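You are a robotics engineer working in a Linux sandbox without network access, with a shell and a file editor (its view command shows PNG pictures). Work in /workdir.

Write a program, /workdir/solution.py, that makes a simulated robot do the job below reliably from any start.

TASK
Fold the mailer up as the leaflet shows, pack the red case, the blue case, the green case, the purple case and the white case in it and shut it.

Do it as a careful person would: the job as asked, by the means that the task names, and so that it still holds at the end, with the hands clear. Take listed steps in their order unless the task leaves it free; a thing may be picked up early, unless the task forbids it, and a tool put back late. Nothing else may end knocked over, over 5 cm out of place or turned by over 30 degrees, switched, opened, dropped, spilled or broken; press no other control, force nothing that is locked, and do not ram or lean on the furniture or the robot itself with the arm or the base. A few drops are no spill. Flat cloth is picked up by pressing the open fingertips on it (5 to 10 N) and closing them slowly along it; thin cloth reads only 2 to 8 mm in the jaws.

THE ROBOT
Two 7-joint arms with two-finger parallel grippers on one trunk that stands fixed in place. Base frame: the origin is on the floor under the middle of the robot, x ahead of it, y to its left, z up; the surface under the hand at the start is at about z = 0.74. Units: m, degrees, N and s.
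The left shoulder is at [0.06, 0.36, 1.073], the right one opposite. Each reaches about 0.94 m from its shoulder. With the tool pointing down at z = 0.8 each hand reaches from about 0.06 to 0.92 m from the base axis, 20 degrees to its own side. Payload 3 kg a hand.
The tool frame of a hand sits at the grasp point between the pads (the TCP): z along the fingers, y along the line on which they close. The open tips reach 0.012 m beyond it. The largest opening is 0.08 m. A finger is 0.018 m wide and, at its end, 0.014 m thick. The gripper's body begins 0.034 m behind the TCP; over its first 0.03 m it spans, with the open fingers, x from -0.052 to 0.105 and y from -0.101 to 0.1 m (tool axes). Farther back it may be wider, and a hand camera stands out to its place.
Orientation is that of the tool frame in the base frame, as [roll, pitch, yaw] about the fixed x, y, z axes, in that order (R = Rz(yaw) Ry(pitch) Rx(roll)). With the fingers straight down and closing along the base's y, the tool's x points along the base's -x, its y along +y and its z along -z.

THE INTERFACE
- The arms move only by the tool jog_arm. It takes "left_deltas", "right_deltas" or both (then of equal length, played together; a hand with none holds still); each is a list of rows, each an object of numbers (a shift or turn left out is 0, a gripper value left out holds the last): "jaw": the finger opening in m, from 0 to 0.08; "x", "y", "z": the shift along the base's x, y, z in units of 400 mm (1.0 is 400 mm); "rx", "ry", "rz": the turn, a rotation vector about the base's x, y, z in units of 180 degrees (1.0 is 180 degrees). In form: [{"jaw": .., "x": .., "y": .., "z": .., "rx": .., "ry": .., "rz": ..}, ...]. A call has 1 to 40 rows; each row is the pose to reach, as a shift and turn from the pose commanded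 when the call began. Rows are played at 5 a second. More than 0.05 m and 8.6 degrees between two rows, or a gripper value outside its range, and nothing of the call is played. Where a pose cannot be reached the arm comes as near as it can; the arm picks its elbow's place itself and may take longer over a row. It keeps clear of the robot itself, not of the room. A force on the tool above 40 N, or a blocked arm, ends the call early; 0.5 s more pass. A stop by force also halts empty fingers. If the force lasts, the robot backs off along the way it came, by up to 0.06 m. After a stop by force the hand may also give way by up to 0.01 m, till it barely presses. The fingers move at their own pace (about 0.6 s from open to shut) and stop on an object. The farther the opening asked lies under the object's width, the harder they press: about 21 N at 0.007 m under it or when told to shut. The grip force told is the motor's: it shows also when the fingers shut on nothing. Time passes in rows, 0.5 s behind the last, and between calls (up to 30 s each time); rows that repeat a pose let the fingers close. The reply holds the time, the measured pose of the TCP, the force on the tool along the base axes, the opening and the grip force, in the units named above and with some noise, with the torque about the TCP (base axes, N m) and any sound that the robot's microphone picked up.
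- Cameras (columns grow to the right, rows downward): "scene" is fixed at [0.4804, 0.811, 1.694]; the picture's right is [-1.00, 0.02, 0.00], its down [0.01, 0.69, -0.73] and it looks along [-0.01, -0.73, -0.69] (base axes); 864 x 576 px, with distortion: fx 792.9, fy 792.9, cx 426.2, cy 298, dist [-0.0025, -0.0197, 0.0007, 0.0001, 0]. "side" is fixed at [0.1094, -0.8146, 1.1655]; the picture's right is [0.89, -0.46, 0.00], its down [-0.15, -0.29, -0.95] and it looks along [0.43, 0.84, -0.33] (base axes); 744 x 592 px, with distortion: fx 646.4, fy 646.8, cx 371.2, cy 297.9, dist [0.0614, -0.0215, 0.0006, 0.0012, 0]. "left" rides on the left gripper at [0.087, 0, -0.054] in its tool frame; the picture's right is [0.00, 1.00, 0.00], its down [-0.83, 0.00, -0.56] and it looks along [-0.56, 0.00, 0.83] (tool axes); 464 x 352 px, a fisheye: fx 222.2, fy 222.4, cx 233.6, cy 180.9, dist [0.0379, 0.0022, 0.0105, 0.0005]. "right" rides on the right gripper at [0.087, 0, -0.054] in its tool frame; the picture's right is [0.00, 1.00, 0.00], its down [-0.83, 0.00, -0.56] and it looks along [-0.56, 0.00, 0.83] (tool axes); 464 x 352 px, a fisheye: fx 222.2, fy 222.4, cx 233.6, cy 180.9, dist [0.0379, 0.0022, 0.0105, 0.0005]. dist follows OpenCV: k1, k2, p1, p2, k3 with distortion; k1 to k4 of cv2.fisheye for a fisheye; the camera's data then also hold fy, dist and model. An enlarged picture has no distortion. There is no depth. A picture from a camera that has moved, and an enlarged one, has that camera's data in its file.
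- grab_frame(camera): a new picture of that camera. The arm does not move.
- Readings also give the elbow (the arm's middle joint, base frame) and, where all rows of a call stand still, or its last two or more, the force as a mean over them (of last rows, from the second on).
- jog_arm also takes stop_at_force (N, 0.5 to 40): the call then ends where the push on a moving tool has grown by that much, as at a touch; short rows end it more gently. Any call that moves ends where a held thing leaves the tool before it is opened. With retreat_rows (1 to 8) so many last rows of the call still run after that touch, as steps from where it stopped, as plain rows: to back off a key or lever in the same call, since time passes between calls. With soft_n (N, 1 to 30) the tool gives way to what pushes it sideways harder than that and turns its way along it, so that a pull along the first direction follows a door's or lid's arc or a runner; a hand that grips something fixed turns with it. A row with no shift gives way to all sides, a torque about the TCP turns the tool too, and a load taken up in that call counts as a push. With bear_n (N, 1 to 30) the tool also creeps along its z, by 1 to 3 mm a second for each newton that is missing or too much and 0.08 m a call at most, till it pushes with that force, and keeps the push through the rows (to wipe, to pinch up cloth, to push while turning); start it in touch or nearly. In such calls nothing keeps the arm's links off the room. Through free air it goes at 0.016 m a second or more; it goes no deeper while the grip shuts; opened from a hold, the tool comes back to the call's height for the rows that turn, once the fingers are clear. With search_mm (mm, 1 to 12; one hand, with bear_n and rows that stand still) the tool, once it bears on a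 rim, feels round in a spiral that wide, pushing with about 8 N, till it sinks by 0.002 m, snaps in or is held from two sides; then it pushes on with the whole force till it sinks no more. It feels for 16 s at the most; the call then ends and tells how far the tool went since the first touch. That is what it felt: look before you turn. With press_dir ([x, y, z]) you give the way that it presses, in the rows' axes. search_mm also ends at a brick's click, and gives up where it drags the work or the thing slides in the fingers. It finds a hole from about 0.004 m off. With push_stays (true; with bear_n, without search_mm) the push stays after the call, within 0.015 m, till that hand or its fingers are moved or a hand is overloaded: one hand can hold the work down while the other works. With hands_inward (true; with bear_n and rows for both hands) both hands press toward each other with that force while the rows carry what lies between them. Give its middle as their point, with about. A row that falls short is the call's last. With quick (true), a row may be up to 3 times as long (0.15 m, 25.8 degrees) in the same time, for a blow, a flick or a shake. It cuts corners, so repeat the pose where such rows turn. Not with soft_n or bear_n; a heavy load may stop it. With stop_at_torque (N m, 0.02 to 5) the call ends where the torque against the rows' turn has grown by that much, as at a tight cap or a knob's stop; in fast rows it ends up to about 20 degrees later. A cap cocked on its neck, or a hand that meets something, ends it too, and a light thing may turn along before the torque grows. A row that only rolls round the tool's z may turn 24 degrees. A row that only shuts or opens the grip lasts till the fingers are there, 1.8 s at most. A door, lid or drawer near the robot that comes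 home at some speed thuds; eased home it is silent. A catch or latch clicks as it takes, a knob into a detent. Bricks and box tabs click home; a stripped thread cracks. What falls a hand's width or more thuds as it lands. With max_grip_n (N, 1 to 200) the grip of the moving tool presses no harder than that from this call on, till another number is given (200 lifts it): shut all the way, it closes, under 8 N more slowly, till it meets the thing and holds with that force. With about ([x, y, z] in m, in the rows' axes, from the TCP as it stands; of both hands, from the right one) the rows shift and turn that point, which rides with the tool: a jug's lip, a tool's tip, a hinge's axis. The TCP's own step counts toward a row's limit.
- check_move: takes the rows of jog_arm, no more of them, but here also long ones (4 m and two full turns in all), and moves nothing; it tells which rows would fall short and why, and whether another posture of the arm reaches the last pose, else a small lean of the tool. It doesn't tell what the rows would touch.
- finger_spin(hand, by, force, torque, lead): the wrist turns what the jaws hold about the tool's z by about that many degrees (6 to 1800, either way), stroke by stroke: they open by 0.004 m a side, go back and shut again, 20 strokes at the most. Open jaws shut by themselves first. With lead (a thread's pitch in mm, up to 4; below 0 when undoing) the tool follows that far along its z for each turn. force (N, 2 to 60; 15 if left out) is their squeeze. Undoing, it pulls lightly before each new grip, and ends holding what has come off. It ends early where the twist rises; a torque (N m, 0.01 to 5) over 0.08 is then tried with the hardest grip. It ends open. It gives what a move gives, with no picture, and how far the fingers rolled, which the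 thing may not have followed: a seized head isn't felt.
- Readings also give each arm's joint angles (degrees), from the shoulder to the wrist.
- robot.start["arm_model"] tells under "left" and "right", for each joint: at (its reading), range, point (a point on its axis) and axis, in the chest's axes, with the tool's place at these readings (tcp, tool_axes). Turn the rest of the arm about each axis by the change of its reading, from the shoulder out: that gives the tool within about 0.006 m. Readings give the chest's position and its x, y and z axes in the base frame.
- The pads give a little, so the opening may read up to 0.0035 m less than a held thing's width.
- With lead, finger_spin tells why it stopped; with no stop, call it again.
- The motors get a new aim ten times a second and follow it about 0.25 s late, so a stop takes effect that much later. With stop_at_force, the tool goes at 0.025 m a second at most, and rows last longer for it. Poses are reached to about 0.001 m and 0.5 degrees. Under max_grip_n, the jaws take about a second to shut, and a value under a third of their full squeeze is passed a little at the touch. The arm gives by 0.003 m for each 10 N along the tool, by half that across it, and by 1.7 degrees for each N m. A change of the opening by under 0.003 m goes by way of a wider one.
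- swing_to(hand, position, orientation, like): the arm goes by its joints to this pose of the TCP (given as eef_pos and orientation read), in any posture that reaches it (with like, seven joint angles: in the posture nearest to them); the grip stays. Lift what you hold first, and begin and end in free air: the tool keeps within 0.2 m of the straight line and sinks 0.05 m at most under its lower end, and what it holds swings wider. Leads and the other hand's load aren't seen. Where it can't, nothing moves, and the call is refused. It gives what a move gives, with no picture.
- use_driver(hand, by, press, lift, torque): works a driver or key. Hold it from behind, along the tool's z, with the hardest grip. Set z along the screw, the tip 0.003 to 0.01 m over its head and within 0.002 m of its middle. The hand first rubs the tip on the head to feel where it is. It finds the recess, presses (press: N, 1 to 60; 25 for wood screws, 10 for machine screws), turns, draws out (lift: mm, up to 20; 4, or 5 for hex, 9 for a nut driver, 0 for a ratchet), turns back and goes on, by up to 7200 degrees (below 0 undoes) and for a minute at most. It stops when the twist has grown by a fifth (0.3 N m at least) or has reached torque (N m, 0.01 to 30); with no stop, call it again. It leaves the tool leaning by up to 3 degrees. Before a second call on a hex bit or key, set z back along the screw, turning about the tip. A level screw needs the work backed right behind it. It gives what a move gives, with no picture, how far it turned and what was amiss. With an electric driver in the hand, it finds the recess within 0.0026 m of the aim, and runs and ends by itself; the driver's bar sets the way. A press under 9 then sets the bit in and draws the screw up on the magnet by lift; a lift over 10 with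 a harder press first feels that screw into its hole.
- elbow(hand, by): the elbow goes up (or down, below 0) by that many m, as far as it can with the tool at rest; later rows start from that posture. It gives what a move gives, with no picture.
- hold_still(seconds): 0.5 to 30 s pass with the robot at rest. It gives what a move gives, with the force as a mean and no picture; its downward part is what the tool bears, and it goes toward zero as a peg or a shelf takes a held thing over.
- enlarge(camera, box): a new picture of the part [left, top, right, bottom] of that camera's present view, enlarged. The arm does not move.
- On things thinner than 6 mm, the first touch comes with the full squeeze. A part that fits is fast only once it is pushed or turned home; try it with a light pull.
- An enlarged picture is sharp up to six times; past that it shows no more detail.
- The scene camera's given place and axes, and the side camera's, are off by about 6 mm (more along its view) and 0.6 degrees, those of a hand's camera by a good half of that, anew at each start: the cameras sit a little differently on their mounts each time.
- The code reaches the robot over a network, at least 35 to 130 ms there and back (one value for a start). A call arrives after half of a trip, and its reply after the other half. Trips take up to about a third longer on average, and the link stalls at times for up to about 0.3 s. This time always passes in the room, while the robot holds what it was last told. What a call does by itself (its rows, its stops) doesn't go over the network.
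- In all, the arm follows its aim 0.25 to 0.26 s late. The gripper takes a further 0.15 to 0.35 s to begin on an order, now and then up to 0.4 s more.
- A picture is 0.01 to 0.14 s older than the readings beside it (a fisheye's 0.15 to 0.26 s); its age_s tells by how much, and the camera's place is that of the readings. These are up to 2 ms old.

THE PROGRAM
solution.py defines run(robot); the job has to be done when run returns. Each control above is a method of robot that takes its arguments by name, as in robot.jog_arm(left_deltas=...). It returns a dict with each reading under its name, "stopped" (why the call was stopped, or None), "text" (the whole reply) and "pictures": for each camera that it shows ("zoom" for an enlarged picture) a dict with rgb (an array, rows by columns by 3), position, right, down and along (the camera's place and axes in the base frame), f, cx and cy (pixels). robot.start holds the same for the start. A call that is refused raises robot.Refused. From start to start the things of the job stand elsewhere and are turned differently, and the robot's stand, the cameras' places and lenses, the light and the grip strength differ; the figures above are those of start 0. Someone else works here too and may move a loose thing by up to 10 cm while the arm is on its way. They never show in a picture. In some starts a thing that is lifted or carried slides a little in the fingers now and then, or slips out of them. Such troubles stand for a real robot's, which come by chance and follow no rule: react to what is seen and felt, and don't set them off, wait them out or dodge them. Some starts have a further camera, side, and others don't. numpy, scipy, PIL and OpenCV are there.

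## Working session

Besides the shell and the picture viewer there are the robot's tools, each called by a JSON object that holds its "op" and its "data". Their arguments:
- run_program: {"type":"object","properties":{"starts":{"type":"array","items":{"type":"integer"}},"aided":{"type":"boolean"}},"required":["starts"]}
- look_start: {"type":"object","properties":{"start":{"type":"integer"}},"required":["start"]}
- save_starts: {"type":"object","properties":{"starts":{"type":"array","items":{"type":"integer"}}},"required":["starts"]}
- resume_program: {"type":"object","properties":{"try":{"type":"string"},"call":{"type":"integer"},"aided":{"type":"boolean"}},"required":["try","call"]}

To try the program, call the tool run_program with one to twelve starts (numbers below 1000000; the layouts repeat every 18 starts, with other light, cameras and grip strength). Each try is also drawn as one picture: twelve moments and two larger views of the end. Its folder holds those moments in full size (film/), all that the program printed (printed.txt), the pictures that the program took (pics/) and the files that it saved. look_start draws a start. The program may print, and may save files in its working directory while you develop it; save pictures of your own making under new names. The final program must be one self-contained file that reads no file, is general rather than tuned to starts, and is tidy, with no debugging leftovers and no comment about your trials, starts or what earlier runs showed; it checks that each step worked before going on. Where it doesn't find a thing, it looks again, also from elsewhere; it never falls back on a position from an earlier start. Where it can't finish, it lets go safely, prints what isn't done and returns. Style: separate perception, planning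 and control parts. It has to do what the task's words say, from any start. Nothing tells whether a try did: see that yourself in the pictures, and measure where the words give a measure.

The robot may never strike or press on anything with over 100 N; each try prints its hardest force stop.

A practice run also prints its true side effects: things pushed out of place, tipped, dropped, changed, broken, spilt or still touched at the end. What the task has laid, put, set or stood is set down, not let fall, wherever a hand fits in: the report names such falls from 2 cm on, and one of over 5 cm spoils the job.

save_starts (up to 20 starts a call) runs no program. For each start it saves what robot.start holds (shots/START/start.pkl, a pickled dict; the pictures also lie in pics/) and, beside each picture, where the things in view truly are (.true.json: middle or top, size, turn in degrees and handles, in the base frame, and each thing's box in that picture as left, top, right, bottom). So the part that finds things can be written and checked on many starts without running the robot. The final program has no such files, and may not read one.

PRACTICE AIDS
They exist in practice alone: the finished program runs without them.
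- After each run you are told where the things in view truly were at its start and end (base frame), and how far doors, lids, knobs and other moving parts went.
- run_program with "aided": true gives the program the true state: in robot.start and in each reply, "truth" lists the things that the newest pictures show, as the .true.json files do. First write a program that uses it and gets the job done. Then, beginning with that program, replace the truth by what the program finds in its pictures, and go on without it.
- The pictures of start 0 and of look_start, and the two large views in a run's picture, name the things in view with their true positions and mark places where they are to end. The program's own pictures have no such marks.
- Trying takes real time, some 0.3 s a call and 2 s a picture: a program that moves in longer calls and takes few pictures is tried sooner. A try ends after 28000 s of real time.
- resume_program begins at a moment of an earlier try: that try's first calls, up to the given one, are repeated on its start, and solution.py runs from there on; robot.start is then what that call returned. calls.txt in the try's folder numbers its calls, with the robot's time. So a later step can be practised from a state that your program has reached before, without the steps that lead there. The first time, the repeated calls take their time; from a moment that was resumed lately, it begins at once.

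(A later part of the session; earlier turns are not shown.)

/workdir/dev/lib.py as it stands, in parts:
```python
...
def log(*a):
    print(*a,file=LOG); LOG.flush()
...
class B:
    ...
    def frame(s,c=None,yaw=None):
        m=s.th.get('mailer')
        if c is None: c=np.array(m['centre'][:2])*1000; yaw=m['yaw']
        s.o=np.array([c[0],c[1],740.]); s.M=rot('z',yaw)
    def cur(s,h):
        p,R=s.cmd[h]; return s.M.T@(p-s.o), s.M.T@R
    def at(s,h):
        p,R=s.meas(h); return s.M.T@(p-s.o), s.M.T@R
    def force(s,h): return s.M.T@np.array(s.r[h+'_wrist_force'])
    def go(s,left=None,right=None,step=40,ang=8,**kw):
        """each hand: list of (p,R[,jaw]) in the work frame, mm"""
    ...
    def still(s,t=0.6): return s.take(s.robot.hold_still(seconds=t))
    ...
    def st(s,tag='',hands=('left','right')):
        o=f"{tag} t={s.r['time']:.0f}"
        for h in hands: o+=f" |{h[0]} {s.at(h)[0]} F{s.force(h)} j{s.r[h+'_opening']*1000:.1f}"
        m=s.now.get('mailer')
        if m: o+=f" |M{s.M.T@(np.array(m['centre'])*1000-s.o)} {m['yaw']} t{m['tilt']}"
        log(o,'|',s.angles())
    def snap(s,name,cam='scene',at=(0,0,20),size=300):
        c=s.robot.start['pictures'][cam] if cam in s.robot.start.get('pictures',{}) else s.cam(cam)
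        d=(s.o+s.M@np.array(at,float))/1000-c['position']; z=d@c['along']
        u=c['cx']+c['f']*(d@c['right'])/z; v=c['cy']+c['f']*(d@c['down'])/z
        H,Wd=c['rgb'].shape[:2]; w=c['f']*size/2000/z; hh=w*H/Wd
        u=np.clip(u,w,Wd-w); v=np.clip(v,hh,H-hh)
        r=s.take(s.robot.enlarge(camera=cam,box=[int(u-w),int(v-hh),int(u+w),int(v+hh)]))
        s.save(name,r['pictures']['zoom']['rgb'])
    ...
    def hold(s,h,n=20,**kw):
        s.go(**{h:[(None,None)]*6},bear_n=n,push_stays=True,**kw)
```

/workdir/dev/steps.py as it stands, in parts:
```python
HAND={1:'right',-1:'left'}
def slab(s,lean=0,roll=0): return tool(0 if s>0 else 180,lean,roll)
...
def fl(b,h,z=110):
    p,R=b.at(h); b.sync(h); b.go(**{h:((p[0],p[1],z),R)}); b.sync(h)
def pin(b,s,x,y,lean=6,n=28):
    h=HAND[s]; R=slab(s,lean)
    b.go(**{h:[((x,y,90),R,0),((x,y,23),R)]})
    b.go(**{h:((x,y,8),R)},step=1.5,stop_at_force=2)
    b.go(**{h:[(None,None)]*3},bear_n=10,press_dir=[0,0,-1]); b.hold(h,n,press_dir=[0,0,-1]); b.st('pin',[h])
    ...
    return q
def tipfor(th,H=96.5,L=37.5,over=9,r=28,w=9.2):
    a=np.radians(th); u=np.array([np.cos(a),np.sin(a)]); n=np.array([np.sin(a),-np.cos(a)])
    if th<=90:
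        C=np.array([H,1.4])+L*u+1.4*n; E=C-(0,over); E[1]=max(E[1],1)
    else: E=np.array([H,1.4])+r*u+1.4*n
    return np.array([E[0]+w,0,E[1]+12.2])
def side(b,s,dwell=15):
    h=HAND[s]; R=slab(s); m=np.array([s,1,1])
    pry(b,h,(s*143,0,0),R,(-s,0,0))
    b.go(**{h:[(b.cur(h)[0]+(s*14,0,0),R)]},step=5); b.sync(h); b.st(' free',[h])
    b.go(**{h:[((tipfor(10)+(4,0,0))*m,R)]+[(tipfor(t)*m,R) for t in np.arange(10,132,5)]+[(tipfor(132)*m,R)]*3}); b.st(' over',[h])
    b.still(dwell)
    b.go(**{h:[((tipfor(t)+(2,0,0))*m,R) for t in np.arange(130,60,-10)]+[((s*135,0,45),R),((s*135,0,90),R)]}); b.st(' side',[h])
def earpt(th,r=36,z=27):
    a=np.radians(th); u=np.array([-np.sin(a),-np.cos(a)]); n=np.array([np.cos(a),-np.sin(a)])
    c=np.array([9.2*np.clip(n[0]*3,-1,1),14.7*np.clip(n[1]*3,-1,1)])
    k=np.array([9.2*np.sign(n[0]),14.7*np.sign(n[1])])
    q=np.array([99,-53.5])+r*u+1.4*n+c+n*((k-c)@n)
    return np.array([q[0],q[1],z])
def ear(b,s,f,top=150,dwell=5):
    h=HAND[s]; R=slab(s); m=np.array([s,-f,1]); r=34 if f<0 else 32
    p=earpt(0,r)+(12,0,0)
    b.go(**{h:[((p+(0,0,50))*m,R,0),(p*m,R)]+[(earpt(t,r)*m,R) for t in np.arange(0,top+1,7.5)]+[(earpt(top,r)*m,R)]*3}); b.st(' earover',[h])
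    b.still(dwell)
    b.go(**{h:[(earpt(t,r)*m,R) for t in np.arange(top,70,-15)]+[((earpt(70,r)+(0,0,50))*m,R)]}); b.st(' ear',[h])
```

{"op": "resume_program", "data": {"try": "013_start4", "call": 21, "aided": true}}

```text
start 4: the program ran to its end; ended at 71 s after 6 calls; force stops 1, the hardest at 40 N; side effects: parcel is still touched; parcel left side is still touched; picture: runs/014_start4/film.png
truly, at the start (base frame, m): mailer middle [0.547, 0.011, 0.741], turned -76.0 degrees; red case middle [0.559, 0.287, 0.753], turned -109.0 degrees; mailer inside top [0.549, 0.012, 0.743], turned -76.0 degrees; blue case middle [0.748, 0.236, 0.753], turned 63.0 degrees; green case middle [0.633, 0.238, 0.753], turned -141.0 degrees; purple case middle [0.435, -0.18, 0.753], turned -25.0 degrees; white case middle [0.752, -0.123, 0.753], turned 8.0 degrees; mailer right back ear middle [0.647, -0.083, 0.741], turned to 0.0 degrees (shut 90.0, open 0.0); mailer right side middle [0.575, -0.101, 0.741], turned to 0.0 degrees (shut 90.0, open 0.0); mailer right lid wing middle [0.716, -0.056, 0.741], turned to 0.0 degrees (shut 90.0, open 0.0); wooden cloth tray middle [0.564, -0.32, 0.76], turned -90.0 degrees; mailer right front ear middle [0.501, -0.118, 0.741], turned to 0.0 degrees (shut 90.0, open 0.0); mailer back wall middle [0.621, 0.029, 0.741], turned to -0.0 degrees (shut 90.0, open 0.0); mailer lid middle [0.689, 0.045, 0.741], turned to -0.0 degrees (shut 90.0, open 0.0); casting flask middle [0.734, 0.48, 0.816], turned 90.0 degrees; mailer lid flap middle [0.752, 0.061, 0.741], turned to 0.0 degrees (shut 90.0, open 0.0)
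truly, at the end (base frame, m): mailer middle [0.552, 0.009, 0.741], turned -76.0 degrees; red case middle [0.559, 0.287, 0.753], turned -109.0 degrees; mailer inside top [0.554, 0.009, 0.743], turned -76.0 degrees; blue case middle [0.748, 0.236, 0.753], turned 63.0 degrees; green case middle [0.633, 0.238, 0.753], turned -141.0 degrees; purple case middle [0.435, -0.18, 0.753], turned -25.0 degrees; white case middle [0.752, -0.123, 0.753], turned 8.0 degrees; mailer left side middle [0.525, 0.121, 0.741], turned to -0.0 degrees (shut 90.0, open 0.0); mailer right side middle [0.579, -0.103, 0.744], turned to 6.6 degrees (shut 90.0, open 0.0); mailer left front ear middle [0.451, 0.103, 0.742], turned to 0.0 degrees (shut 90.0, open 0.0); mailer left back ear middle [0.597, 0.138, 0.742], turned to 0.1 degrees (shut 90.0, open 0.0); mailer back wall middle [0.625, 0.027, 0.741], turned to 0.0 degrees (shut 90.0, open 0.0); mailer front wall middle [0.479, -0.009, 0.742], turned to 0.0 degrees (shut 90.0, open 0.0); mailer right back ear middle [0.652, -0.085, 0.744], turned to 0.1 degrees (shut 90.0, open 0.0); mailer right front ear middle [0.505, -0.12, 0.744], turned to -0.0 degrees (shut 90.0, open 0.0); mailer wall top middle [0.458, -0.014, 0.742], turned to -0.0 degrees (shut 90.0, open 0.0)
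truly, parts that move: mailer right back ear turns from 90 (shut) to 0 (open) degrees: 0 at the start, 0 to 0.1 on the way, 0.1 at the end; mailer right side turns from 90 (shut) to 0 (open) degrees: 0 at the start, 0 to 24.2 on the way, 6.6 at the end; mailer right lid wing turns from 90 (shut) to 0 (open) degrees: 0 at the start, 0 to 0 on the way, -0 at the end; mailer right front ear turns from 90 (shut) to 0 (open) degrees: 0 at the start, 0 to 0 on the way, -0 at the end; mailer back wall turns from 90 (shut) to 0 (open) degrees: -0 at the start, -0 to 0.2 on the way, 0 at the end; mailer lid turns from 90 (shut) to 0 (open) degrees: -0 at the start, -0 to -0 on the way, -0 at the end; mailer lid flap turns from 90 (shut) to 0 (open) degrees: 0 at the start, 0 to 0 on the way, 0 at the end; mailer left side turns from 90 (shut) to 0 (open) degrees: 0 at the start, 0 to 0.1 on the way, -0 at the end
```

```bash
cd /workdir; ./show
```

```text
/workdir/runs/014_start4
start t=60 |l [-147.7   -2.2  110.1] F[-0.8  0.6 -0.9] j0.0 |r [45.9  1.5 15.6] F[ 3.2 -9.1 28.3] j0.0 |M[0. 0. 1.] -76.0 t0 | rs=7
a t=62 |l [-146.8    1.    18.7] F[-0.3  0.2 -0.6] j0.0 |r [45.9  1.8 15.6] F[ 2.5 -9.3 28.8] j0.0 |M[0. 0. 1.] -76.0 t0 | rs=7
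8]
right_still pressing with: 28
right_moment: [-0.27, 0.07, -0.04]
right_opening: 0.0
right_grasp_force: 25.4
right_joint angles: [12.1, 41.3, 19.1, 114.4, -16.3, 25.7, -62.8]
right_elbow: [0.3173, -0.2791, 1.2604]
left joints allow a turn about the tool's z of: [200.0, -200.0]
chest position: [-0.0007, -0.0001, 1.0731]
chest axes: [[1.0, 0.0, 0.0007], [0.0, 1.0, 0.0001], [-0.0007, -0.0001, 1.0]]
   ! ['stopped in row 9 (left hand): the force on the tool passed its limit at 40 N (the readings are from after the stop); the commanded pose is now the measured one']
b t=65 |l [-147.4    0.1   12.5] F[ 0.6 -1.3  0.5] j3.8 |r [45.9  1.8 16.1] F[-0.5 -0.2  2.4] j0.0 |M[0. 0. 1.] -76.0 t0 | rs=7
c t=67 |l [-142.8    0.6   12.7] F[ 0.6  0.8 -0.3] j0.1 |r [45.6  2.6 16.1] F[ 1.4 -1.4  3.4] j0.0 |M[0.2 1.  1. ] -76.0 t0 | rs=7
c t=68 |l [-141.4    0.8   12.5] F[-2.7 -0.4 -0.1] j0.2 |r [46.1  2.8 16.1] F[ 0.7 -0.6  4.3] j0.0 |M[0.2 1.  1. ] -76.0 t0 | rs=7
c t=70 |l [-140.6    0.8   12.7] F[-2.9  0.5  0.4] j0.1 |r [47.   3.2 16. ] F[2.1 0.2 3.2] j0.0 |M[2.4 1.5 1. ] -76.0 t0 | rs=7
c t=71 |l [-139.     1.3   12.7] F[-3.4 -0.2  0.7] j0.1 |r [47.3  3.4 16.1] F[ 2.8 -0.3  3.6] j0.0 |M[3.4 1.2 1. ] -76.0 t0 | rs=7
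```

```bash
cd /workdir; python3 - <<'E'
s=open('/workdir/dev/steps.py').read()
a=s.index('def pin'); e=s.index('def tipfor')
s=s[:a]+'''def pin(b,s,x,y,lean=6,n=28,R=None):
    h=HAND[s]; R=slab(s,lean) if R is None else R
    z=15+9.2*np.sin(np.radians(lean))
    b.go(**{h:[((x,y,90),R,0),((x,y,z+8),R),((x,y,z+2.5),R)]})
    b.go(**{h:((x,y,8),R)},step=1,stop_at_force=2)
    b.hold(h,n,press_dir=[0,0,-1]); b.st('pin',[h])
def lower(b,h,p,R,jaw=0):
    p=np.array(p,float)
    b.go(**{h:[(p+(0,0,70),R,jaw),(p+(0,0,20),R),(p+(0,0,15),R)]})
    b.go(**{h:(p+(0,0,9),R)},step=.6,stop_at_force=2)
def pry(b,h,inw,L,top=50,n=13):
    inw=np.array(inw,float); p,R=b.cur(h); p=p+(0,0,.3); up=np.array([0,0,1.]); d=8
    for k in range(5):
        p=p+inw*d
        b.go(**{h:[(p,R)]*3},step=1.2)
        f=-b.force(h)@inw
        if f>n-2: break
        d=min((n-f)/2.5,4)
    b.st(' push',[h]); c=b.at(h)[0]; pre=(p-c)@inw; log(' pre',pre)
    W=[]
    for t in list(np.arange(1,10,1))+list(np.arange(10,top+.1,2.5)):
        a=np.radians(t); r=L-pre*(1-.4*t/top)
        W.append((p+inw*(L-pre-r*np.cos(a))+up*r*np.sin(a),R))
    b.go(**{h:W}); b.st(' rise',[h])
    return p-inw*pre
'''+s[e:]
a=s.index('def side'); e=s.index('def earpt')
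s=s[:a]+'''def side(b,s,dwell=15):
    h=HAND[s]; R=slab(s); m=np.array([s,1,1])
    lower(b,h,(s*148,0,0),R); pin(b,-s,-s*45,0)
    c=pry(b,h,(-s,0,0),37.5); dx=np.array([c[0]*s-143.2,0,0]); log('dx',dx)
    b.go(**{h:[((s*148,0,34),R)]},step=8); b.st(' free',[h])
    b.go(**{h:[((tipfor(15)+dx+(4,0,1))*m,R)]+[((tipfor(t)+dx-(1.5,0,0))*m,R) for t in np.arange(20,132,5)]+[((tipfor(135)+dx-(1,0,.5))*m,R)]*3}); b.st(' over',[h])
    b.still(dwell)
    b.go(**{h:[((tipfor(t)+dx+(2,0,0))*m,R) for t in np.arange(130,60,-10)]+[((s*135,0,45),R),((s*135,0,90),R)]}); b.st(' side',[h])
'''+s[e:]
open('/workdir/dev/steps.py','w').write(s)
E
cat > dev/e8.py <<'E'
def run(robot):
    b=B(robot); b.frame()
    b.go(left=((-100,0,150),slab(-1),0),right=((100,0,150),slab(1),0))
    side(b,1); fl(b,'left'); b.go(left=((-149,0,110),slab(-1)))
    b.frame(); side(b,-1)
    fl(b,'right'); b.frame(); pin(b,1,70,0,0,15)
    ear(b,-1,-1); ear(b,-1,1,160); b.snap('ears','side',(0,0,20),350)
    fl(b,'right'); b.go(right=((130,0,110),slab(1))); b.frame();  pin(b,-1,-75,0,0,15)
    ear(b,1,-1,157.5); ear(b,1,1,165); b.snap('ears','side',(0,0,20),350)
E
./mk dev/steps.py dev/e8.py
```

```text
(no output)
```

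{"op": "run_program", "data": {"starts": [4], "aided": true}}

```text
start 4: the program ran to its end; ended at 166 s after 51 calls; force stops 2, the hardest at 40 N; side effects: none; picture: runs/015_start4/film.png
truly, at the start (base frame, m): mailer middle [0.547, 0.011, 0.741], turned -76.0 degrees; red case middle [0.559, 0.287, 0.753], turned -109.0 degrees; mailer inside top [0.549, 0.012, 0.743], turned -76.0 degrees; blue case middle [0.748, 0.236, 0.753], turned 63.0 degrees; green case middle [0.633, 0.238, 0.753], turned -141.0 degrees; purple case middle [0.435, -0.18, 0.753], turned -25.0 degrees; white case middle [0.752, -0.123, 0.753], turned 8.0 degrees; mailer right back ear middle [0.647, -0.083, 0.741], turned to 0.0 degrees (shut 90.0, open 0.0); mailer right side middle [0.575, -0.101, 0.741], turned to 0.0 degrees (shut 90.0, open 0.0); mailer right lid wing middle [0.716, -0.056, 0.741], turned to 0.0 degrees (shut 90.0, open 0.0); wooden cloth tray middle [0.564, -0.32, 0.76], turned -90.0 degrees; mailer right front ear middle [0.501, -0.118, 0.741], turned to 0.0 degrees (shut 90.0, open 0.0); mailer back wall middle [0.621, 0.029, 0.741], turned to -0.0 degrees (shut 90.0, open 0.0); mailer lid middle [0.689, 0.045, 0.741], turned to -0.0 degrees (shut 90.0, open 0.0); casting flask middle [0.734, 0.48, 0.816], turned 90.0 degrees; mailer lid flap middle [0.752, 0.061, 0.741], turned to 0.0 degrees (shut 90.0, open 0.0)
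truly, at the end (base frame, m): mailer middle [0.544, 0.017, 0.741], turned -69.0 degrees; red case middle [0.559, 0.287, 0.753], turned -109.0 degrees; mailer inside top [0.545, 0.017, 0.743], turned -69.0 degrees; blue case middle [0.748, 0.236, 0.753], turned 63.0 degrees; green case middle [0.633, 0.238, 0.753], turned -141.0 degrees; purple case middle [0.433, -0.185, 0.753], turned -24.0 degrees; white case middle [0.752, -0.123, 0.753], turned 8.0 degrees; mailer front wall middle [0.474, -0.011, 0.742], turned to 0.0 degrees (shut 90.0, open 0.0); mailer left front ear middle [0.455, 0.068, 0.763], turned to 61.3 degrees (shut 90.0, open 0.0); mailer right back ear middle [0.649, -0.049, 0.759], turned to -1.1 degrees (shut 90.0, open 0.0); mailer left side middle [0.507, 0.11, 0.76], turned to 79.8 degrees (shut 90.0, open 0.0); mailer wall top middle [0.453, -0.019, 0.742], turned to 0.6 degrees (shut 90.0, open 0.0); mailer right side middle [0.58, -0.076, 0.76], turned to 80.7 degrees (shut 90.0, open 0.0); mailer inner wall middle [0.433, -0.026, 0.742], turned to 0.2 degrees (shut 90.0, open 0.0); mailer back wall middle [0.614, 0.044, 0.742], turned to 0.0 degrees (shut 90.0, open 0.0); mailer left back ear middle [0.578, 0.126, 0.761], turned to 29.7 degrees (shut 90.0, open 0.0)
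truly, parts that move: mailer right back ear turns from 90 (shut) to 0 (open) degrees: 0 at the start, -2.6 to 0.1 on the way, -1.1 at the end; mailer right side turns from 90 (shut) to 0 (open) degrees: 0 at the start, 0 to 135.5 on the way, 80.7 at the end; mailer right lid wing turns from 90 (shut) to 0 (open) degrees: 0 at the start, 0 to 0.1 on the way, 0.1 at the end; mailer right front ear turns from 90 (shut) to 0 (open) degrees: 0 at the start, -2.6 to 102.8 on the way, 59.2 at the end; mailer back wall turns from 90 (shut) to 0 (open) degrees: -0 at the start, -0 to 0.2 on the way, 0 at the end; mailer lid turns from 90 (shut) to 0 (open) degrees: -0 at the start, -0 to 0.1 on the way, -0 at the end; mailer lid flap turns from 90 (shut) to 0 (open) degrees: 0 at the start, 0 to 0 on the way, 0 at the end; mailer left side turns from 90 (shut) to 0 (open) degrees: 0 at the start, 0 to 134.4 on the way, 79.8 at the end
```

```bash
cd /workdir; ./show
```

```text
/workdir/runs/015_start4
pin t=12 |l [-44.6  -0.4  15.6] F[-5.9 -7.8 29.3] j0.0 |M[0.2 1.  1. ] -76.0 t0 | 
 push t=17 |r [142.5   0.6  12.9] F[13.9  0.  -0.3] j0.1 |M[0.2 1.  1. ] -76.0 t0 | 
 pre 6.234682433355999
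 rise t=23 |r [127.1   0.8  39.2] F[-0.4  0.4  0.3] j0.1 |M[0.2 1.  1. ] -76.0 t0 | rs=9
dx [-0.7  0.   0. ]
 free t=24 |r [148.3   0.3  34.2] F[ 0.6  0.  -0.4] j0.1 |M[0.2 1.  1. ] -76.0 t0 | rs=9
 over t=30 |r [86.   0.  35.5] F[4.1 0.1 2.9] j0.1 |M[0.5 1.9 1. ] -76.0 t0 | rbe=-1 rfe=-1 rs=135
 side t=49 |r [134.7  -0.9  90.6] F[ 0.2 -0.4  0.7] j0.1 |M[0.5 1.9 1. ] -76.0 t0 | rbe=-1 rfe=-1 rs=81
pin t=61 |r [44.2 -0.2 15.6] F[ 1.  -8.2 25.5] j0.1 |M[-1.   0.2  1. ] -76.0 t0 | rbe=-1 rfe=-1 rs=81
 push t=65 |l [-142.3    0.5   12.7] F[-11.2   0.2   1.7] j0.0 |M[-0.7  1.2  1. ] -76.0 t0 | rbe=-1 rfe=-1 rs=81
 pre 4.017781040721019
 rise t=71 |l [-126.6   -0.4   40.1] F[-0.6  0.7  0.4] j0.0 |M[0.5 1.9 1. ] -76.0 t0 | ls=5 rbe=-1 rfe=-1 rs=81
dx [-0.9  0.   0. ]
 free t=72 |l [-147.7   -0.5   35. ] F[ 1.1 -0.8 -0.2] j0.0 |M[0.5 1.9 1. ] -76.0 t0 | ls=5 rbe=-1 rfe=-1 rs=81
 over t=78 |l [-84.8   0.3  35.5] F[-2.8 -0.2  1.9] j0.0 |M[1.7 2.7 1. ] -76.0 t0 | ls=134 rbe=-1 rfe=-1 rs=81
 side t=97 |l [-133.    -1.4   89.4] F[-0.1  0.3  0.4] j0.0 |M[1.  3.9 1. ] -76.0 t0 | ls=80 rbe=-1 rfe=-1 rs=81
pin t=103 |r [71.5  0.5 14.9] F[ 2.2 -2.8 14.8] j0.1 |M[0.2 1.  1. ] -76.0 t0 | ls=80 rbe=-1 rfe=-1 rs=81
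 earover t=110 |l [-65.5 -40.4  31. ] F[ 6.2 -0.9  6.8] j0.0 |M[-1.2 11.6  1. ] -82.0 t0 | lfe=106 ls=86 rbe=-1 rfe=-1 rs=81
 ear t=117 |l [-75.6 -82.8  76.3] F[ 0.8 -0.1 -0.4] j0.0 |M[-1.2 11.6  1. ] -82.0 t0 | lfe=62 ls=80 rbe=-1 rfe=-1 rs=81
   ! ['stopped in row 19 (right hand): the force on the tool passed its limit at 40 N (the readings are from after the stop); the commanded pose is now the measured one']
 earover t=122 |l [-82.1  85.6  28.8] F[-0.4 -0.3 -0.4] j0.0 |M[13.1 -1.2  1. ] -78.0 t0 | lbe=37 ls=87 rbe=-1 rfe=-1 rs=80
 ear t=130 |l [-79.8  81.1  77.6] F[0.7 0.1 0. ] j0.0 |M[ 44.4 -24.5   1. ] -71.0 t0 | lbe=30 rbe=-1 rfe=-1 rs=80
pin t=138 |l [-75.9  -0.5  15.1] F[-3.4 -3.3 16.3] j0.0 |M[0. 0. 1.] -71.0 t0 | lbe=30 lfe=61 ls=80 rbe=-1 rfe=-1 rs=80
 earover t=145 |r [ 76.6 -36.   27.1] F[-1.  -2.6  3.2] j0.1 |M[-27.2  28.4   1. ] -67.0 t0 | lbe=30 lfe=61 ls=80 rfe=102 rs=73
 ear t=152 |r [ 76.4 -79.9  75.6] F[-0.5 -0.6  0.2] j0.1 |M[-27.2  28.4   1. ] -67.0 t0 | lbe=30 lfe=61 ls=80 rfe=59 rs=81
   ! ['stopped in row 23 (left hand): the force on the tool passed its limit at 40 N (the readings are from after the stop); the commanded pose is now the measured one']
 earover t=158 |r [69.7 67.8 25.5] F[ 0.3 -0.2  0.6] j0.1 |M[-42.2  18.8   1. ] -70.0 t0 | lfe=61 ls=80 rbe=-1 rs=82
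 ear t=166 |r [78.4 82.4 75.2] F[ 0.5 -0.1  0. ] j0.1 |M[-50.1  23.6   1. ] -69.0 t0 | lbe=30 lfe=61 ls=80 rbe=-1 rs=81
```

View /workdir/v/m.png

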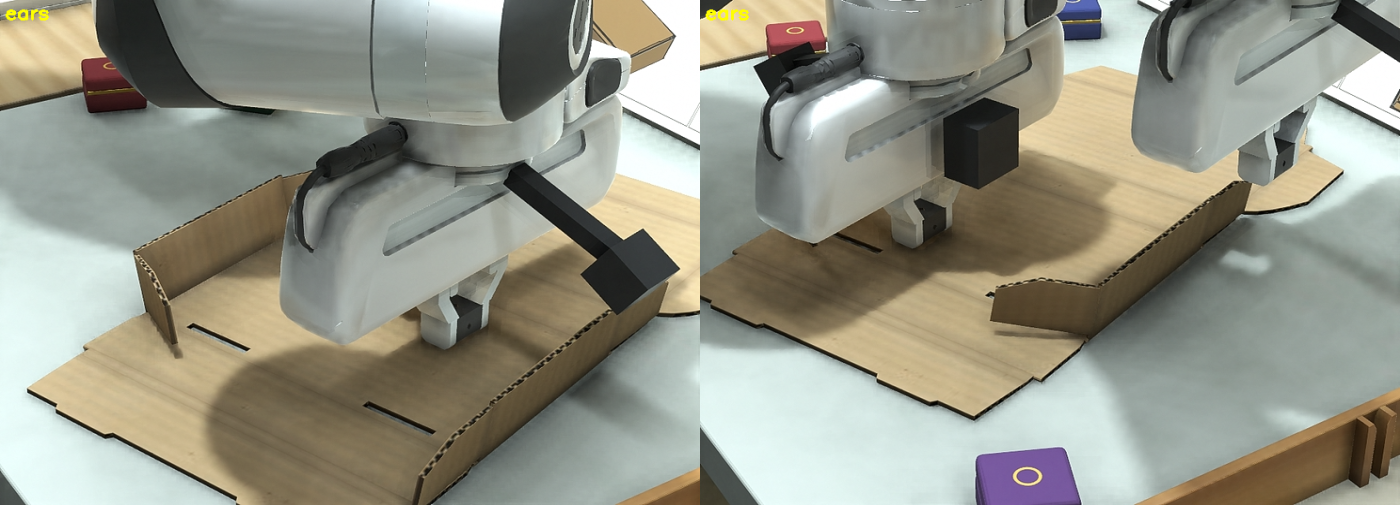

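```bash
cd /workdir; awk '$2>94 && $2<112' runs/015_start4/calls.txt; cat > dev/e11.py <<'E'
def run(robot):
    b=B(robot); b.frame(); b.st('start')
    b.hold('right',28,press_dir=[0,0,-1])
    h='left'; R=slab(-1); m=np.array([-1,1,1]); r=30
    def pt(t): return (earpt(t,r,35)+(3,0,0))*m
    p=pt(0)+(-12,0,0)
    b.go(left=[(p+(0,0,50),R,0),(p,R)]); last=0
    for t in (30,60,90,110,130,150,165):
        b.go(left=[(pt(a),R) for a in np.arange(last,t,7.5)]+[(pt(t),R)]*4); last=t; b.st('t%d'%t,['left'])
        if t in(90,130,165): b.snap('t%d'%t,'side',(-70,-53,30),140)
    b.still(5)
    b.go(left=[(pt(t),R) for t in np.arange(165,70,-15)]+[(pt(70)+(0,0,50),R)]); b.st(' ear',[h])
    b.snap('done','side',(-70,-53,30),140)
E
./mk dev/steps.py dev/e11.py
```

```text
28 97.0 s jog_arm
29 98.3 s jog_arm
30 99.7 s jog_arm
31 101.2 s jog_arm
32 103.0 s jog_arm
33 109.5 s jog_arm
```

```bash
cd /workdir && ls && cat dev/lib.py && cat dev/steps.py && cat dev/e8.py && cat dev/e11.py && cat mk show
```

```text
dev
mk
pics
runs
shots
show
solution.py
start0
v
import numpy as np, cv2, json
from scipy.spatial.transform import Rotation as Rot, Slerp
np.set_printoptions(precision=1, suppress=True, linewidth=200)
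LOG=open('log.txt','w')
def log(*a):
    print(*a,file=LOG); LOG.flush()
def rot(axis,deg):
    a=np.array({'x':(1,0,0),'y':(0,1,0),'z':(0,0,1)}.get(axis,axis) if isinstance(axis,str) else axis,float)
    return Rot.from_rotvec(a/np.linalg.norm(a)*np.radians(deg)).as_matrix()
def tool(cam_az,lean=0,roll=0):
    """fingers down, camera toward azimuth cam_az; lean>0: body leans toward the camera side; roll>0: body leans toward +y tool"""
    R=rot('z',cam_az)@np.diag([1.,-1,-1])
    return R@rot('y',-lean)@rot('x',roll)
class B:
    def __init__(s,robot):
        s.robot=robot; s.r=robot.start if 'left_eef_pos' in robot.start else robot.hold_still(seconds=0.5); s.cmd={}; s.jaw={}; s.th={}
        s.o=np.zeros(3); s.M=np.eye(3)
        s.take(s.r)
        for h in('left','right'): s.sync(h); s.jaw[h]=None
    def take(s,r):
        s.r={**s.r,**r}
        s.now={t['name']:t for t in r.get('truth') or []}
        s.th.update(s.now); return r
    def meas(s,h):
        return np.array(s.r[h+'_eef_pos'])*1000, Rot.from_euler('xyz',s.r[h+'_orientation'],degrees=True).as_matrix()
    def sync(s,h): s.cmd[h]=s.meas(h)
    def frame(s,c=None,yaw=None):
        m=s.th.get('mailer')
        if c is None: c=np.array(m['centre'][:2])*1000; yaw=m['yaw']
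        s.o=np.array([c[0],c[1],740.]); s.M=rot('z',yaw)
    def cur(s,h):
        p,R=s.cmd[h]; return s.M.T@(p-s.o), s.M.T@R
    def at(s,h):
        p,R=s.meas(h); return s.M.T@(p-s.o), s.M.T@R
    def force(s,h): return s.M.T@np.array(s.r[h+'_wrist_force'])
    def go(s,left=None,right=None,step=40,ang=8,**kw):
        """each hand: list of (p,R[,jaw]) in the work frame, mm"""
        W={h:w for h,w in(('left',left),('right',right)) if w is not None}
        for h in W:
            if isinstance(W[h],tuple): W[h]=[W[h]]
        n=max(len(w) for w in W.values())
        rows={h:[] for h in W}; last={h:s.cmd[h] for h in W}
        for i in range(n):
            tg={};k=1
            for h,w in W.items():
                e=w[min(i,len(w)-1)]
                p=last[h][0] if e[0] is None else s.o+s.M@np.array(e[0],float); R=last[h][1] if e[1] is None else s.M@e[1]
                rv=Rot.from_matrix(R@last[h][1].T).as_rotvec()
                k=max(k,int(np.ceil(np.linalg.norm(p-last[h][0])/step-1e-6)),int(np.ceil(np.degrees(np.linalg.norm(rv))/ang-1e-6)))
                tg[h]=(p,R,rv,e[2] if len(e)>2 else None)
            for h,(p,R,rv,j) in tg.items():
                for q in range(1,k+1):
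                    rows[h].append((last[h][0]+(p-last[h][0])*q/k,Rot.from_rotvec(rv*q/k).as_matrix()@last[h][1],j))
                last[h]=(p,R)
        N=len(next(iter(rows.values())))
        for a in range(0,N,40):
            args={}
            for h in rows:
                p0,R0=s.cmd[h]; L=[]
                for p,R,j in rows[h][a:a+40]:
                    d=(p-p0)/400; v=Rot.from_matrix(R@R0.T).as_rotvec()/np.pi
                    row=dict(x=d[0],y=d[1],z=d[2],rx=v[0],ry=v[1],rz=v[2])
                    if j is not None: row['jaw']=j/1000
                    L.append({k:float(x) for k,x in row.items()})
                args[h+'_deltas']=L
            r=s.take(s.robot.jog_arm(**args,**kw))
            extra=[l for l in r['text'].split('\n') if not l.startswith(('left_','right_','time:','chest','left joints','right joints','stops so far'))]
            if extra and 'as much as was asked' not in extra[0]: log('   !',extra)
            for h in rows:
                if r['stopped'] or 'bear_n' in kw or 'soft_n' in kw: s.sync(h)
                else: s.cmd[h]=rows[h][a:a+40][-1][:2]
            if r['stopped']: return r['stopped']
        return None
    def rel(s,h,d,**kw):
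        p,R=s.cur(h); return s.go(**{h:(p+np.array(d),R)},**kw)
    def grip(s,h,j,**kw): return s.go(**{h:(None,None,j)},**kw)
    def still(s,t=0.6): return s.take(s.robot.hold_still(seconds=t))
    def angles(s):
        return ' '.join(f"{''.join(w[0] for w in n.split()[1:])}={t['now']:.0f}" for n,t in sorted(s.now.items()) if 'now' in t and n.startswith('mailer') and abs(t['now'])>=1)
    def st(s,tag='',hands=('left','right')):
        o=f"{tag} t={s.r['time']:.0f}"
        for h in hands: o+=f" |{h[0]} {s.at(h)[0]} F{s.force(h)} j{s.r[h+'_opening']*1000:.1f}"
        m=s.now.get('mailer')
        if m: o+=f" |M{s.M.T@(np.array(m['centre'])*1000-s.o)} {m['yaw']} t{m['tilt']}"
        log(o,'|',s.angles())
    def snap(s,name,cam='scene',at=(0,0,20),size=300):
        c=s.robot.start['pictures'][cam] if cam in s.robot.start.get('pictures',{}) else s.cam(cam)
        d=(s.o+s.M@np.array(at,float))/1000-c['position']; z=d@c['along']
        u=c['cx']+c['f']*(d@c['right'])/z; v=c['cy']+c['f']*(d@c['down'])/z
        H,Wd=c['rgb'].shape[:2]; w=c['f']*size/2000/z; hh=w*H/Wd
        u=np.clip(u,w,Wd-w); v=np.clip(v,hh,H-hh)
        r=s.take(s.robot.enlarge(camera=cam,box=[int(u-w),int(v-hh),int(u+w),int(v+hh)]))
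        s.save(name,r['pictures']['zoom']['rgb'])
    def cam(s,cam):
        s.cams=getattr(s,'cams',{})
        if cam not in s.cams: s.cams[cam]=s.take(s.robot.grab_frame(camera=cam))['pictures'][cam]
        return s.cams[cam]
    def pic(s,name,cam):
        p=s.take(s.robot.grab_frame(camera=cam))['pictures'][cam]; s.save(name,p['rgb']); return p
    def save(s,name,rgb):
        s.n=getattr(s,'n',0)+1
        im=np.ascontiguousarray(rgb[...,::-1]); cv2.putText(im,name,(5,22),0,0.7,(0,255,255),2)
        cv2.imwrite(f's_{s.n:02d}.png',im)
    def hold(s,h,n=20,**kw):
        s.go(**{h:[(None,None)]*6},bear_n=n,push_stays=True,**kw)
HAND={1:'right',-1:'left'}
def slab(s,lean=0,roll=0): return tool(0 if s>0 else 180,lean,roll)
def wdir(b,v): return [float(x) for x in b.M@np.array(v,float)]
def fl(b,h,z=110):
    p,R=b.at(h); b.sync(h); b.go(**{h:((p[0],p[1],z),R)}); b.sync(h)
def pin(b,s,x,y,lean=6,n=28,R=None):
    h=HAND[s]; R=slab(s,lean) if R is None else R
    z=15+9.2*np.sin(np.radians(lean))
    b.go(**{h:[((x,y,90),R,0),((x,y,z+8),R),((x,y,z+2.5),R)]})
    b.go(**{h:((x,y,8),R)},step=1,stop_at_force=2)
    b.hold(h,n,press_dir=[0,0,-1]); b.st('pin',[h])
def lower(b,h,p,R,jaw=0):
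    p=np.array(p,float)
    b.go(**{h:[(p+(0,0,70),R,jaw),(p+(0,0,20),R),(p+(0,0,15),R)]})
    b.go(**{h:(p+(0,0,9),R)},step=.6,stop_at_force=2)
def pry(b,h,inw,L,top=50,n=13):
    inw=np.array(inw,float); p,R=b.cur(h); p=p+(0,0,.3); up=np.array([0,0,1.]); d=8
    for k in range(5):
        p=p+inw*d
        b.go(**{h:[(p,R)]*3},step=1.2)
        f=-b.force(h)@inw
        if f>n-2: break
        d=min((n-f)/2.5,4)
    b.st(' push',[h]); c=b.at(h)[0]; pre=(p-c)@inw; log(' pre',pre)
    W=[]
    for t in list(np.arange(1,10,1))+list(np.arange(10,top+.1,2.5)):
        a=np.radians(t); r=L-pre*(1-.4*t/top)
        W.append((p+inw*(L-pre-r*np.cos(a))+up*r*np.sin(a),R))
    b.go(**{h:W}); b.st(' rise',[h])
    return p-inw*pre
def tipfor(th,H=96.5,L=37.5,over=9,r=28,w=9.2):
    a=np.radians(th); u=np.array([np.cos(a),np.sin(a)]); n=np.array([np.sin(a),-np.cos(a)])
    if th<=90:
        C=np.array([H,1.4])+L*u+1.4*n; E=C-(0,over); E[1]=max(E[1],1)
    else: E=np.array([H,1.4])+r*u+1.4*n
    return np.array([E[0]+w,0,E[1]+12.2])
def side(b,s,dwell=15):
    h=HAND[s]; R=slab(s); m=np.array([s,1,1])
    lower(b,h,(s*148,0,0),R); pin(b,-s,-s*45,0)
    c=pry(b,h,(-s,0,0),37.5); dx=np.array([c[0]*s-143.2,0,0]); log('dx',dx)
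    b.go(**{h:[((s*148,0,34),R)]},step=8); b.st(' free',[h])
    b.go(**{h:[((tipfor(15)+dx+(4,0,1))*m,R)]+[((tipfor(t)+dx-(1.5,0,0))*m,R) for t in np.arange(20,132,5)]+[((tipfor(135)+dx-(1,0,.5))*m,R)]*3}); b.st(' over',[h])
    b.still(dwell)
    b.go(**{h:[((tipfor(t)+dx+(2,0,0))*m,R) for t in np.arange(130,60,-10)]+[((s*135,0,45),R),((s*135,0,90),R)]}); b.st(' side',[h])
def earpt(th,r=36,z=27):
    a=np.radians(th); u=np.array([-np.sin(a),-np.cos(a)]); n=np.array([np.cos(a),-np.sin(a)])
    c=np.array([9.2*np.clip(n[0]*3,-1,1),14.7*np.clip(n[1]*3,-1,1)])
    k=np.array([9.2*np.sign(n[0]),14.7*np.sign(n[1])])
    q=np.array([99,-53.5])+r*u+1.4*n+c+n*((k-c)@n)
    return np.array([q[0],q[1],z])
def ear(b,s,f,top=150,dwell=5):
    h=HAND[s]; R=slab(s); m=np.array([s,-f,1]); r=34 if f<0 else 32
    p=earpt(0,r)+(12,0,0)
    b.go(**{h:[((p+(0,0,50))*m,R,0),(p*m,R)]+[(earpt(t,r)*m,R) for t in np.arange(0,top+1,7.5)]+[(earpt(top,r)*m,R)]*3}); b.st(' earover',[h])
    b.still(dwell)
    b.go(**{h:[(earpt(t,r)*m,R) for t in np.arange(top,70,-15)]+[((earpt(70,r)+(0,0,50))*m,R)]}); b.st(' ear',[h])
def run(robot):
    b=B(robot); b.frame()
    b.go(left=((-100,0,150),slab(-1),0),right=((100,0,150),slab(1),0))
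    side(b,1); fl(b,'left'); b.go(left=((-149,0,110),slab(-1)))
    b.frame(); side(b,-1)
    fl(b,'right'); b.frame(); pin(b,1,70,0,0,15)
    ear(b,-1,-1); ear(b,-1,1,160); b.snap('ears','side',(0,0,20),350)
    fl(b,'right'); b.go(right=((130,0,110),slab(1))); b.frame();  pin(b,-1,-75,0,0,15)
    ear(b,1,-1,157.5); ear(b,1,1,165); b.snap('ears','side',(0,0,20),350)
def run(robot):
    b=B(robot); b.frame(); b.st('start')
    b.hold('right',28,press_dir=[0,0,-1])
    h='left'; R=slab(-1); m=np.array([-1,1,1]); r=30
    def pt(t): return (earpt(t,r,35)+(3,0,0))*m
    p=pt(0)+(-12,0,0)
    b.go(left=[(p+(0,0,50),R,0),(p,R)]); last=0
    for t in (30,60,90,110,130,150,165):
        b.go(left=[(pt(a),R) for a in np.arange(last,t,7.5)]+[(pt(t),R)]*4); last=t; b.st('t%d'%t,['left'])
        if t in(90,130,165): b.snap('t%d'%t,'side',(-70,-53,30),140)
    b.still(5)
    b.go(left=[(pt(t),R) for t in np.arange(165,70,-15)]+[(pt(70)+(0,0,50),R)]); b.st(' ear',[h])
    b.snap('done','side',(-70,-53,30),140)
#!/bin/bash
cat /workdir/dev/lib.py "$@" > /workdir/solution.py
#!/usr/bin/env python3
import sys,glob,os,cv2,numpy as np
d=sorted(glob.glob('/workdir/runs/*'),key=lambda x:int(os.path.basename(x).split('_')[0]))[-1] if len(sys.argv)<2 or sys.argv[1]=='-' else glob.glob('/workdir/runs/'+sys.argv[1]+'*')[0]
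print(d)
for f in glob.glob(d+'/**/log.txt',recursive=True): print(open(f).read())
fs=sorted(glob.glob(d+'/**/s_*.png',recursive=True))
if fs:
    cols=2 if len(fs)<=4 else 3 if len(fs)<=9 else 4
    w={2:700,3:520,4:420}[cols];h=w*3//4-20
    ims=[cv2.resize(cv2.imread(f),(w,h),interpolation=cv2.INTER_AREA) for f in fs]
    while len(ims)%cols: ims.append(np.zeros_like(ims[0]))
    cv2.imwrite('/workdir/v/m.png',np.vstack([np.hstack(ims[i:i+cols]) for i in range(0,len(ims),cols)]))
```

{"op": "resume_program", "data": {"try": "015_start4", "call": 32, "aided": true}}

```text
start 4: the program ran to its end; ended at 127 s after 16 calls; force stops 0; side effects: parcel is still touched; picture: runs/016_start4/film.png
truly, at the start (base frame, m): mailer middle [0.547, 0.011, 0.741], turned -76.0 degrees; red case middle [0.559, 0.287, 0.753], turned -109.0 degrees; mailer inside top [0.549, 0.012, 0.743], turned -76.0 degrees; blue case middle [0.748, 0.236, 0.753], turned 63.0 degrees; green case middle [0.633, 0.238, 0.753], turned -141.0 degrees; purple case middle [0.435, -0.18, 0.753], turned -25.0 degrees; white case middle [0.752, -0.123, 0.753], turned 8.0 degrees; mailer right back ear middle [0.647, -0.083, 0.741], turned to 0.0 degrees (shut 90.0, open 0.0); mailer right side middle [0.575, -0.101, 0.741], turned to 0.0 degrees (shut 90.0, open 0.0); mailer right lid wing middle [0.716, -0.056, 0.741], turned to 0.0 degrees (shut 90.0, open 0.0); wooden cloth tray middle [0.564, -0.32, 0.76], turned -90.0 degrees; mailer right front ear middle [0.501, -0.118, 0.741], turned to 0.0 degrees (shut 90.0, open 0.0); mailer back wall middle [0.621, 0.029, 0.741], turned to -0.0 degrees (shut 90.0, open 0.0); mailer lid middle [0.689, 0.045, 0.741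], turned to -0.0 degrees (shut 90.0, open 0.0); casting flask middle [0.734, 0.48, 0.816], turned 90.0 degrees; mailer lid flap middle [0.752, 0.061, 0.741], turned to 0.0 degrees (shut 90.0, open 0.0)
truly, at the end (base frame, m): mailer middle [0.554, 0.013, 0.741], turned -76.0 degrees; red case middle [0.559, 0.287, 0.753], turned -109.0 degrees; mailer inside top [0.556, 0.013, 0.743], turned -76.0 degrees; blue case middle [0.748, 0.236, 0.753], turned 63.0 degrees; green case middle [0.633, 0.238, 0.753], turned -141.0 degrees; purple case middle [0.435, -0.18, 0.753], turned -25.0 degrees; white case middle [0.752, -0.123, 0.753], turned 8.0 degrees; mailer right side middle [0.578, -0.084, 0.76], turned to 80.7 degrees (shut 90.0, open 0.0); mailer left front ear middle [0.485, 0.079, 0.766], turned to 93.8 degrees (shut 90.0, open 0.0); mailer right front ear middle [0.504, -0.102, 0.76], turned to -1.0 degrees (shut 90.0, open 0.0); mailer right back ear middle [0.65, -0.067, 0.759], turned to -1.1 degrees (shut 90.0, open 0.0); mailer front wall middle [0.481, -0.005, 0.742], turned to 0.0 degrees (shut 90.0, open 0.0); mailer back wall middle [0.627, 0.03, 0.741], turned to 0.2 degrees (shut 90.0, open 0.0); mailer left side middle [0.53, 0.112, 0.759], turned to 72.1 degrees (shut 90.0, open 0.0); mailer wall top middle [0.46, -0.01, 0.742], turned to -0.0 degrees (shut 90.0, open 0.0); mailer inner wall middle [0.439, -0.015, 0.742], turned to -0.0 degrees (shut 90.0, open 0.0)
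truly, parts that move: mailer right back ear turns from 90 (shut) to 0 (open) degrees: 0 at the start, -3.2 to 0.1 on the way, -1.1 at the end; mailer right side turns from 90 (shut) to 0 (open) degrees: 0 at the start, 0 to 135.8 on the way, 80.7 at the end; mailer right lid wing turns from 90 (shut) to 0 (open) degrees: 0 at the start, 0 to 0 on the way, -0 at the end; mailer right front ear turns from 90 (shut) to 0 (open) degrees: 0 at the start, -3.2 to 0 on the way, -1 at the end; mailer back wall turns from 90 (shut) to 0 (open) degrees: -0 at the start, -0 to 0.2 on the way, 0.2 at the end; mailer lid turns from 90 (shut) to 0 (open) degrees: -0 at the start, -0 to -0 on the way, -0 at the end; mailer lid flap turns from 90 (shut) to 0 (open) degrees: 0 at the start, 0 to 0 on the way, 0 at the end; mailer left side turns from 90 (shut) to 0 (open) degrees: 0 at the start, 0 to 134.2 on the way, 72.1 at the end
```

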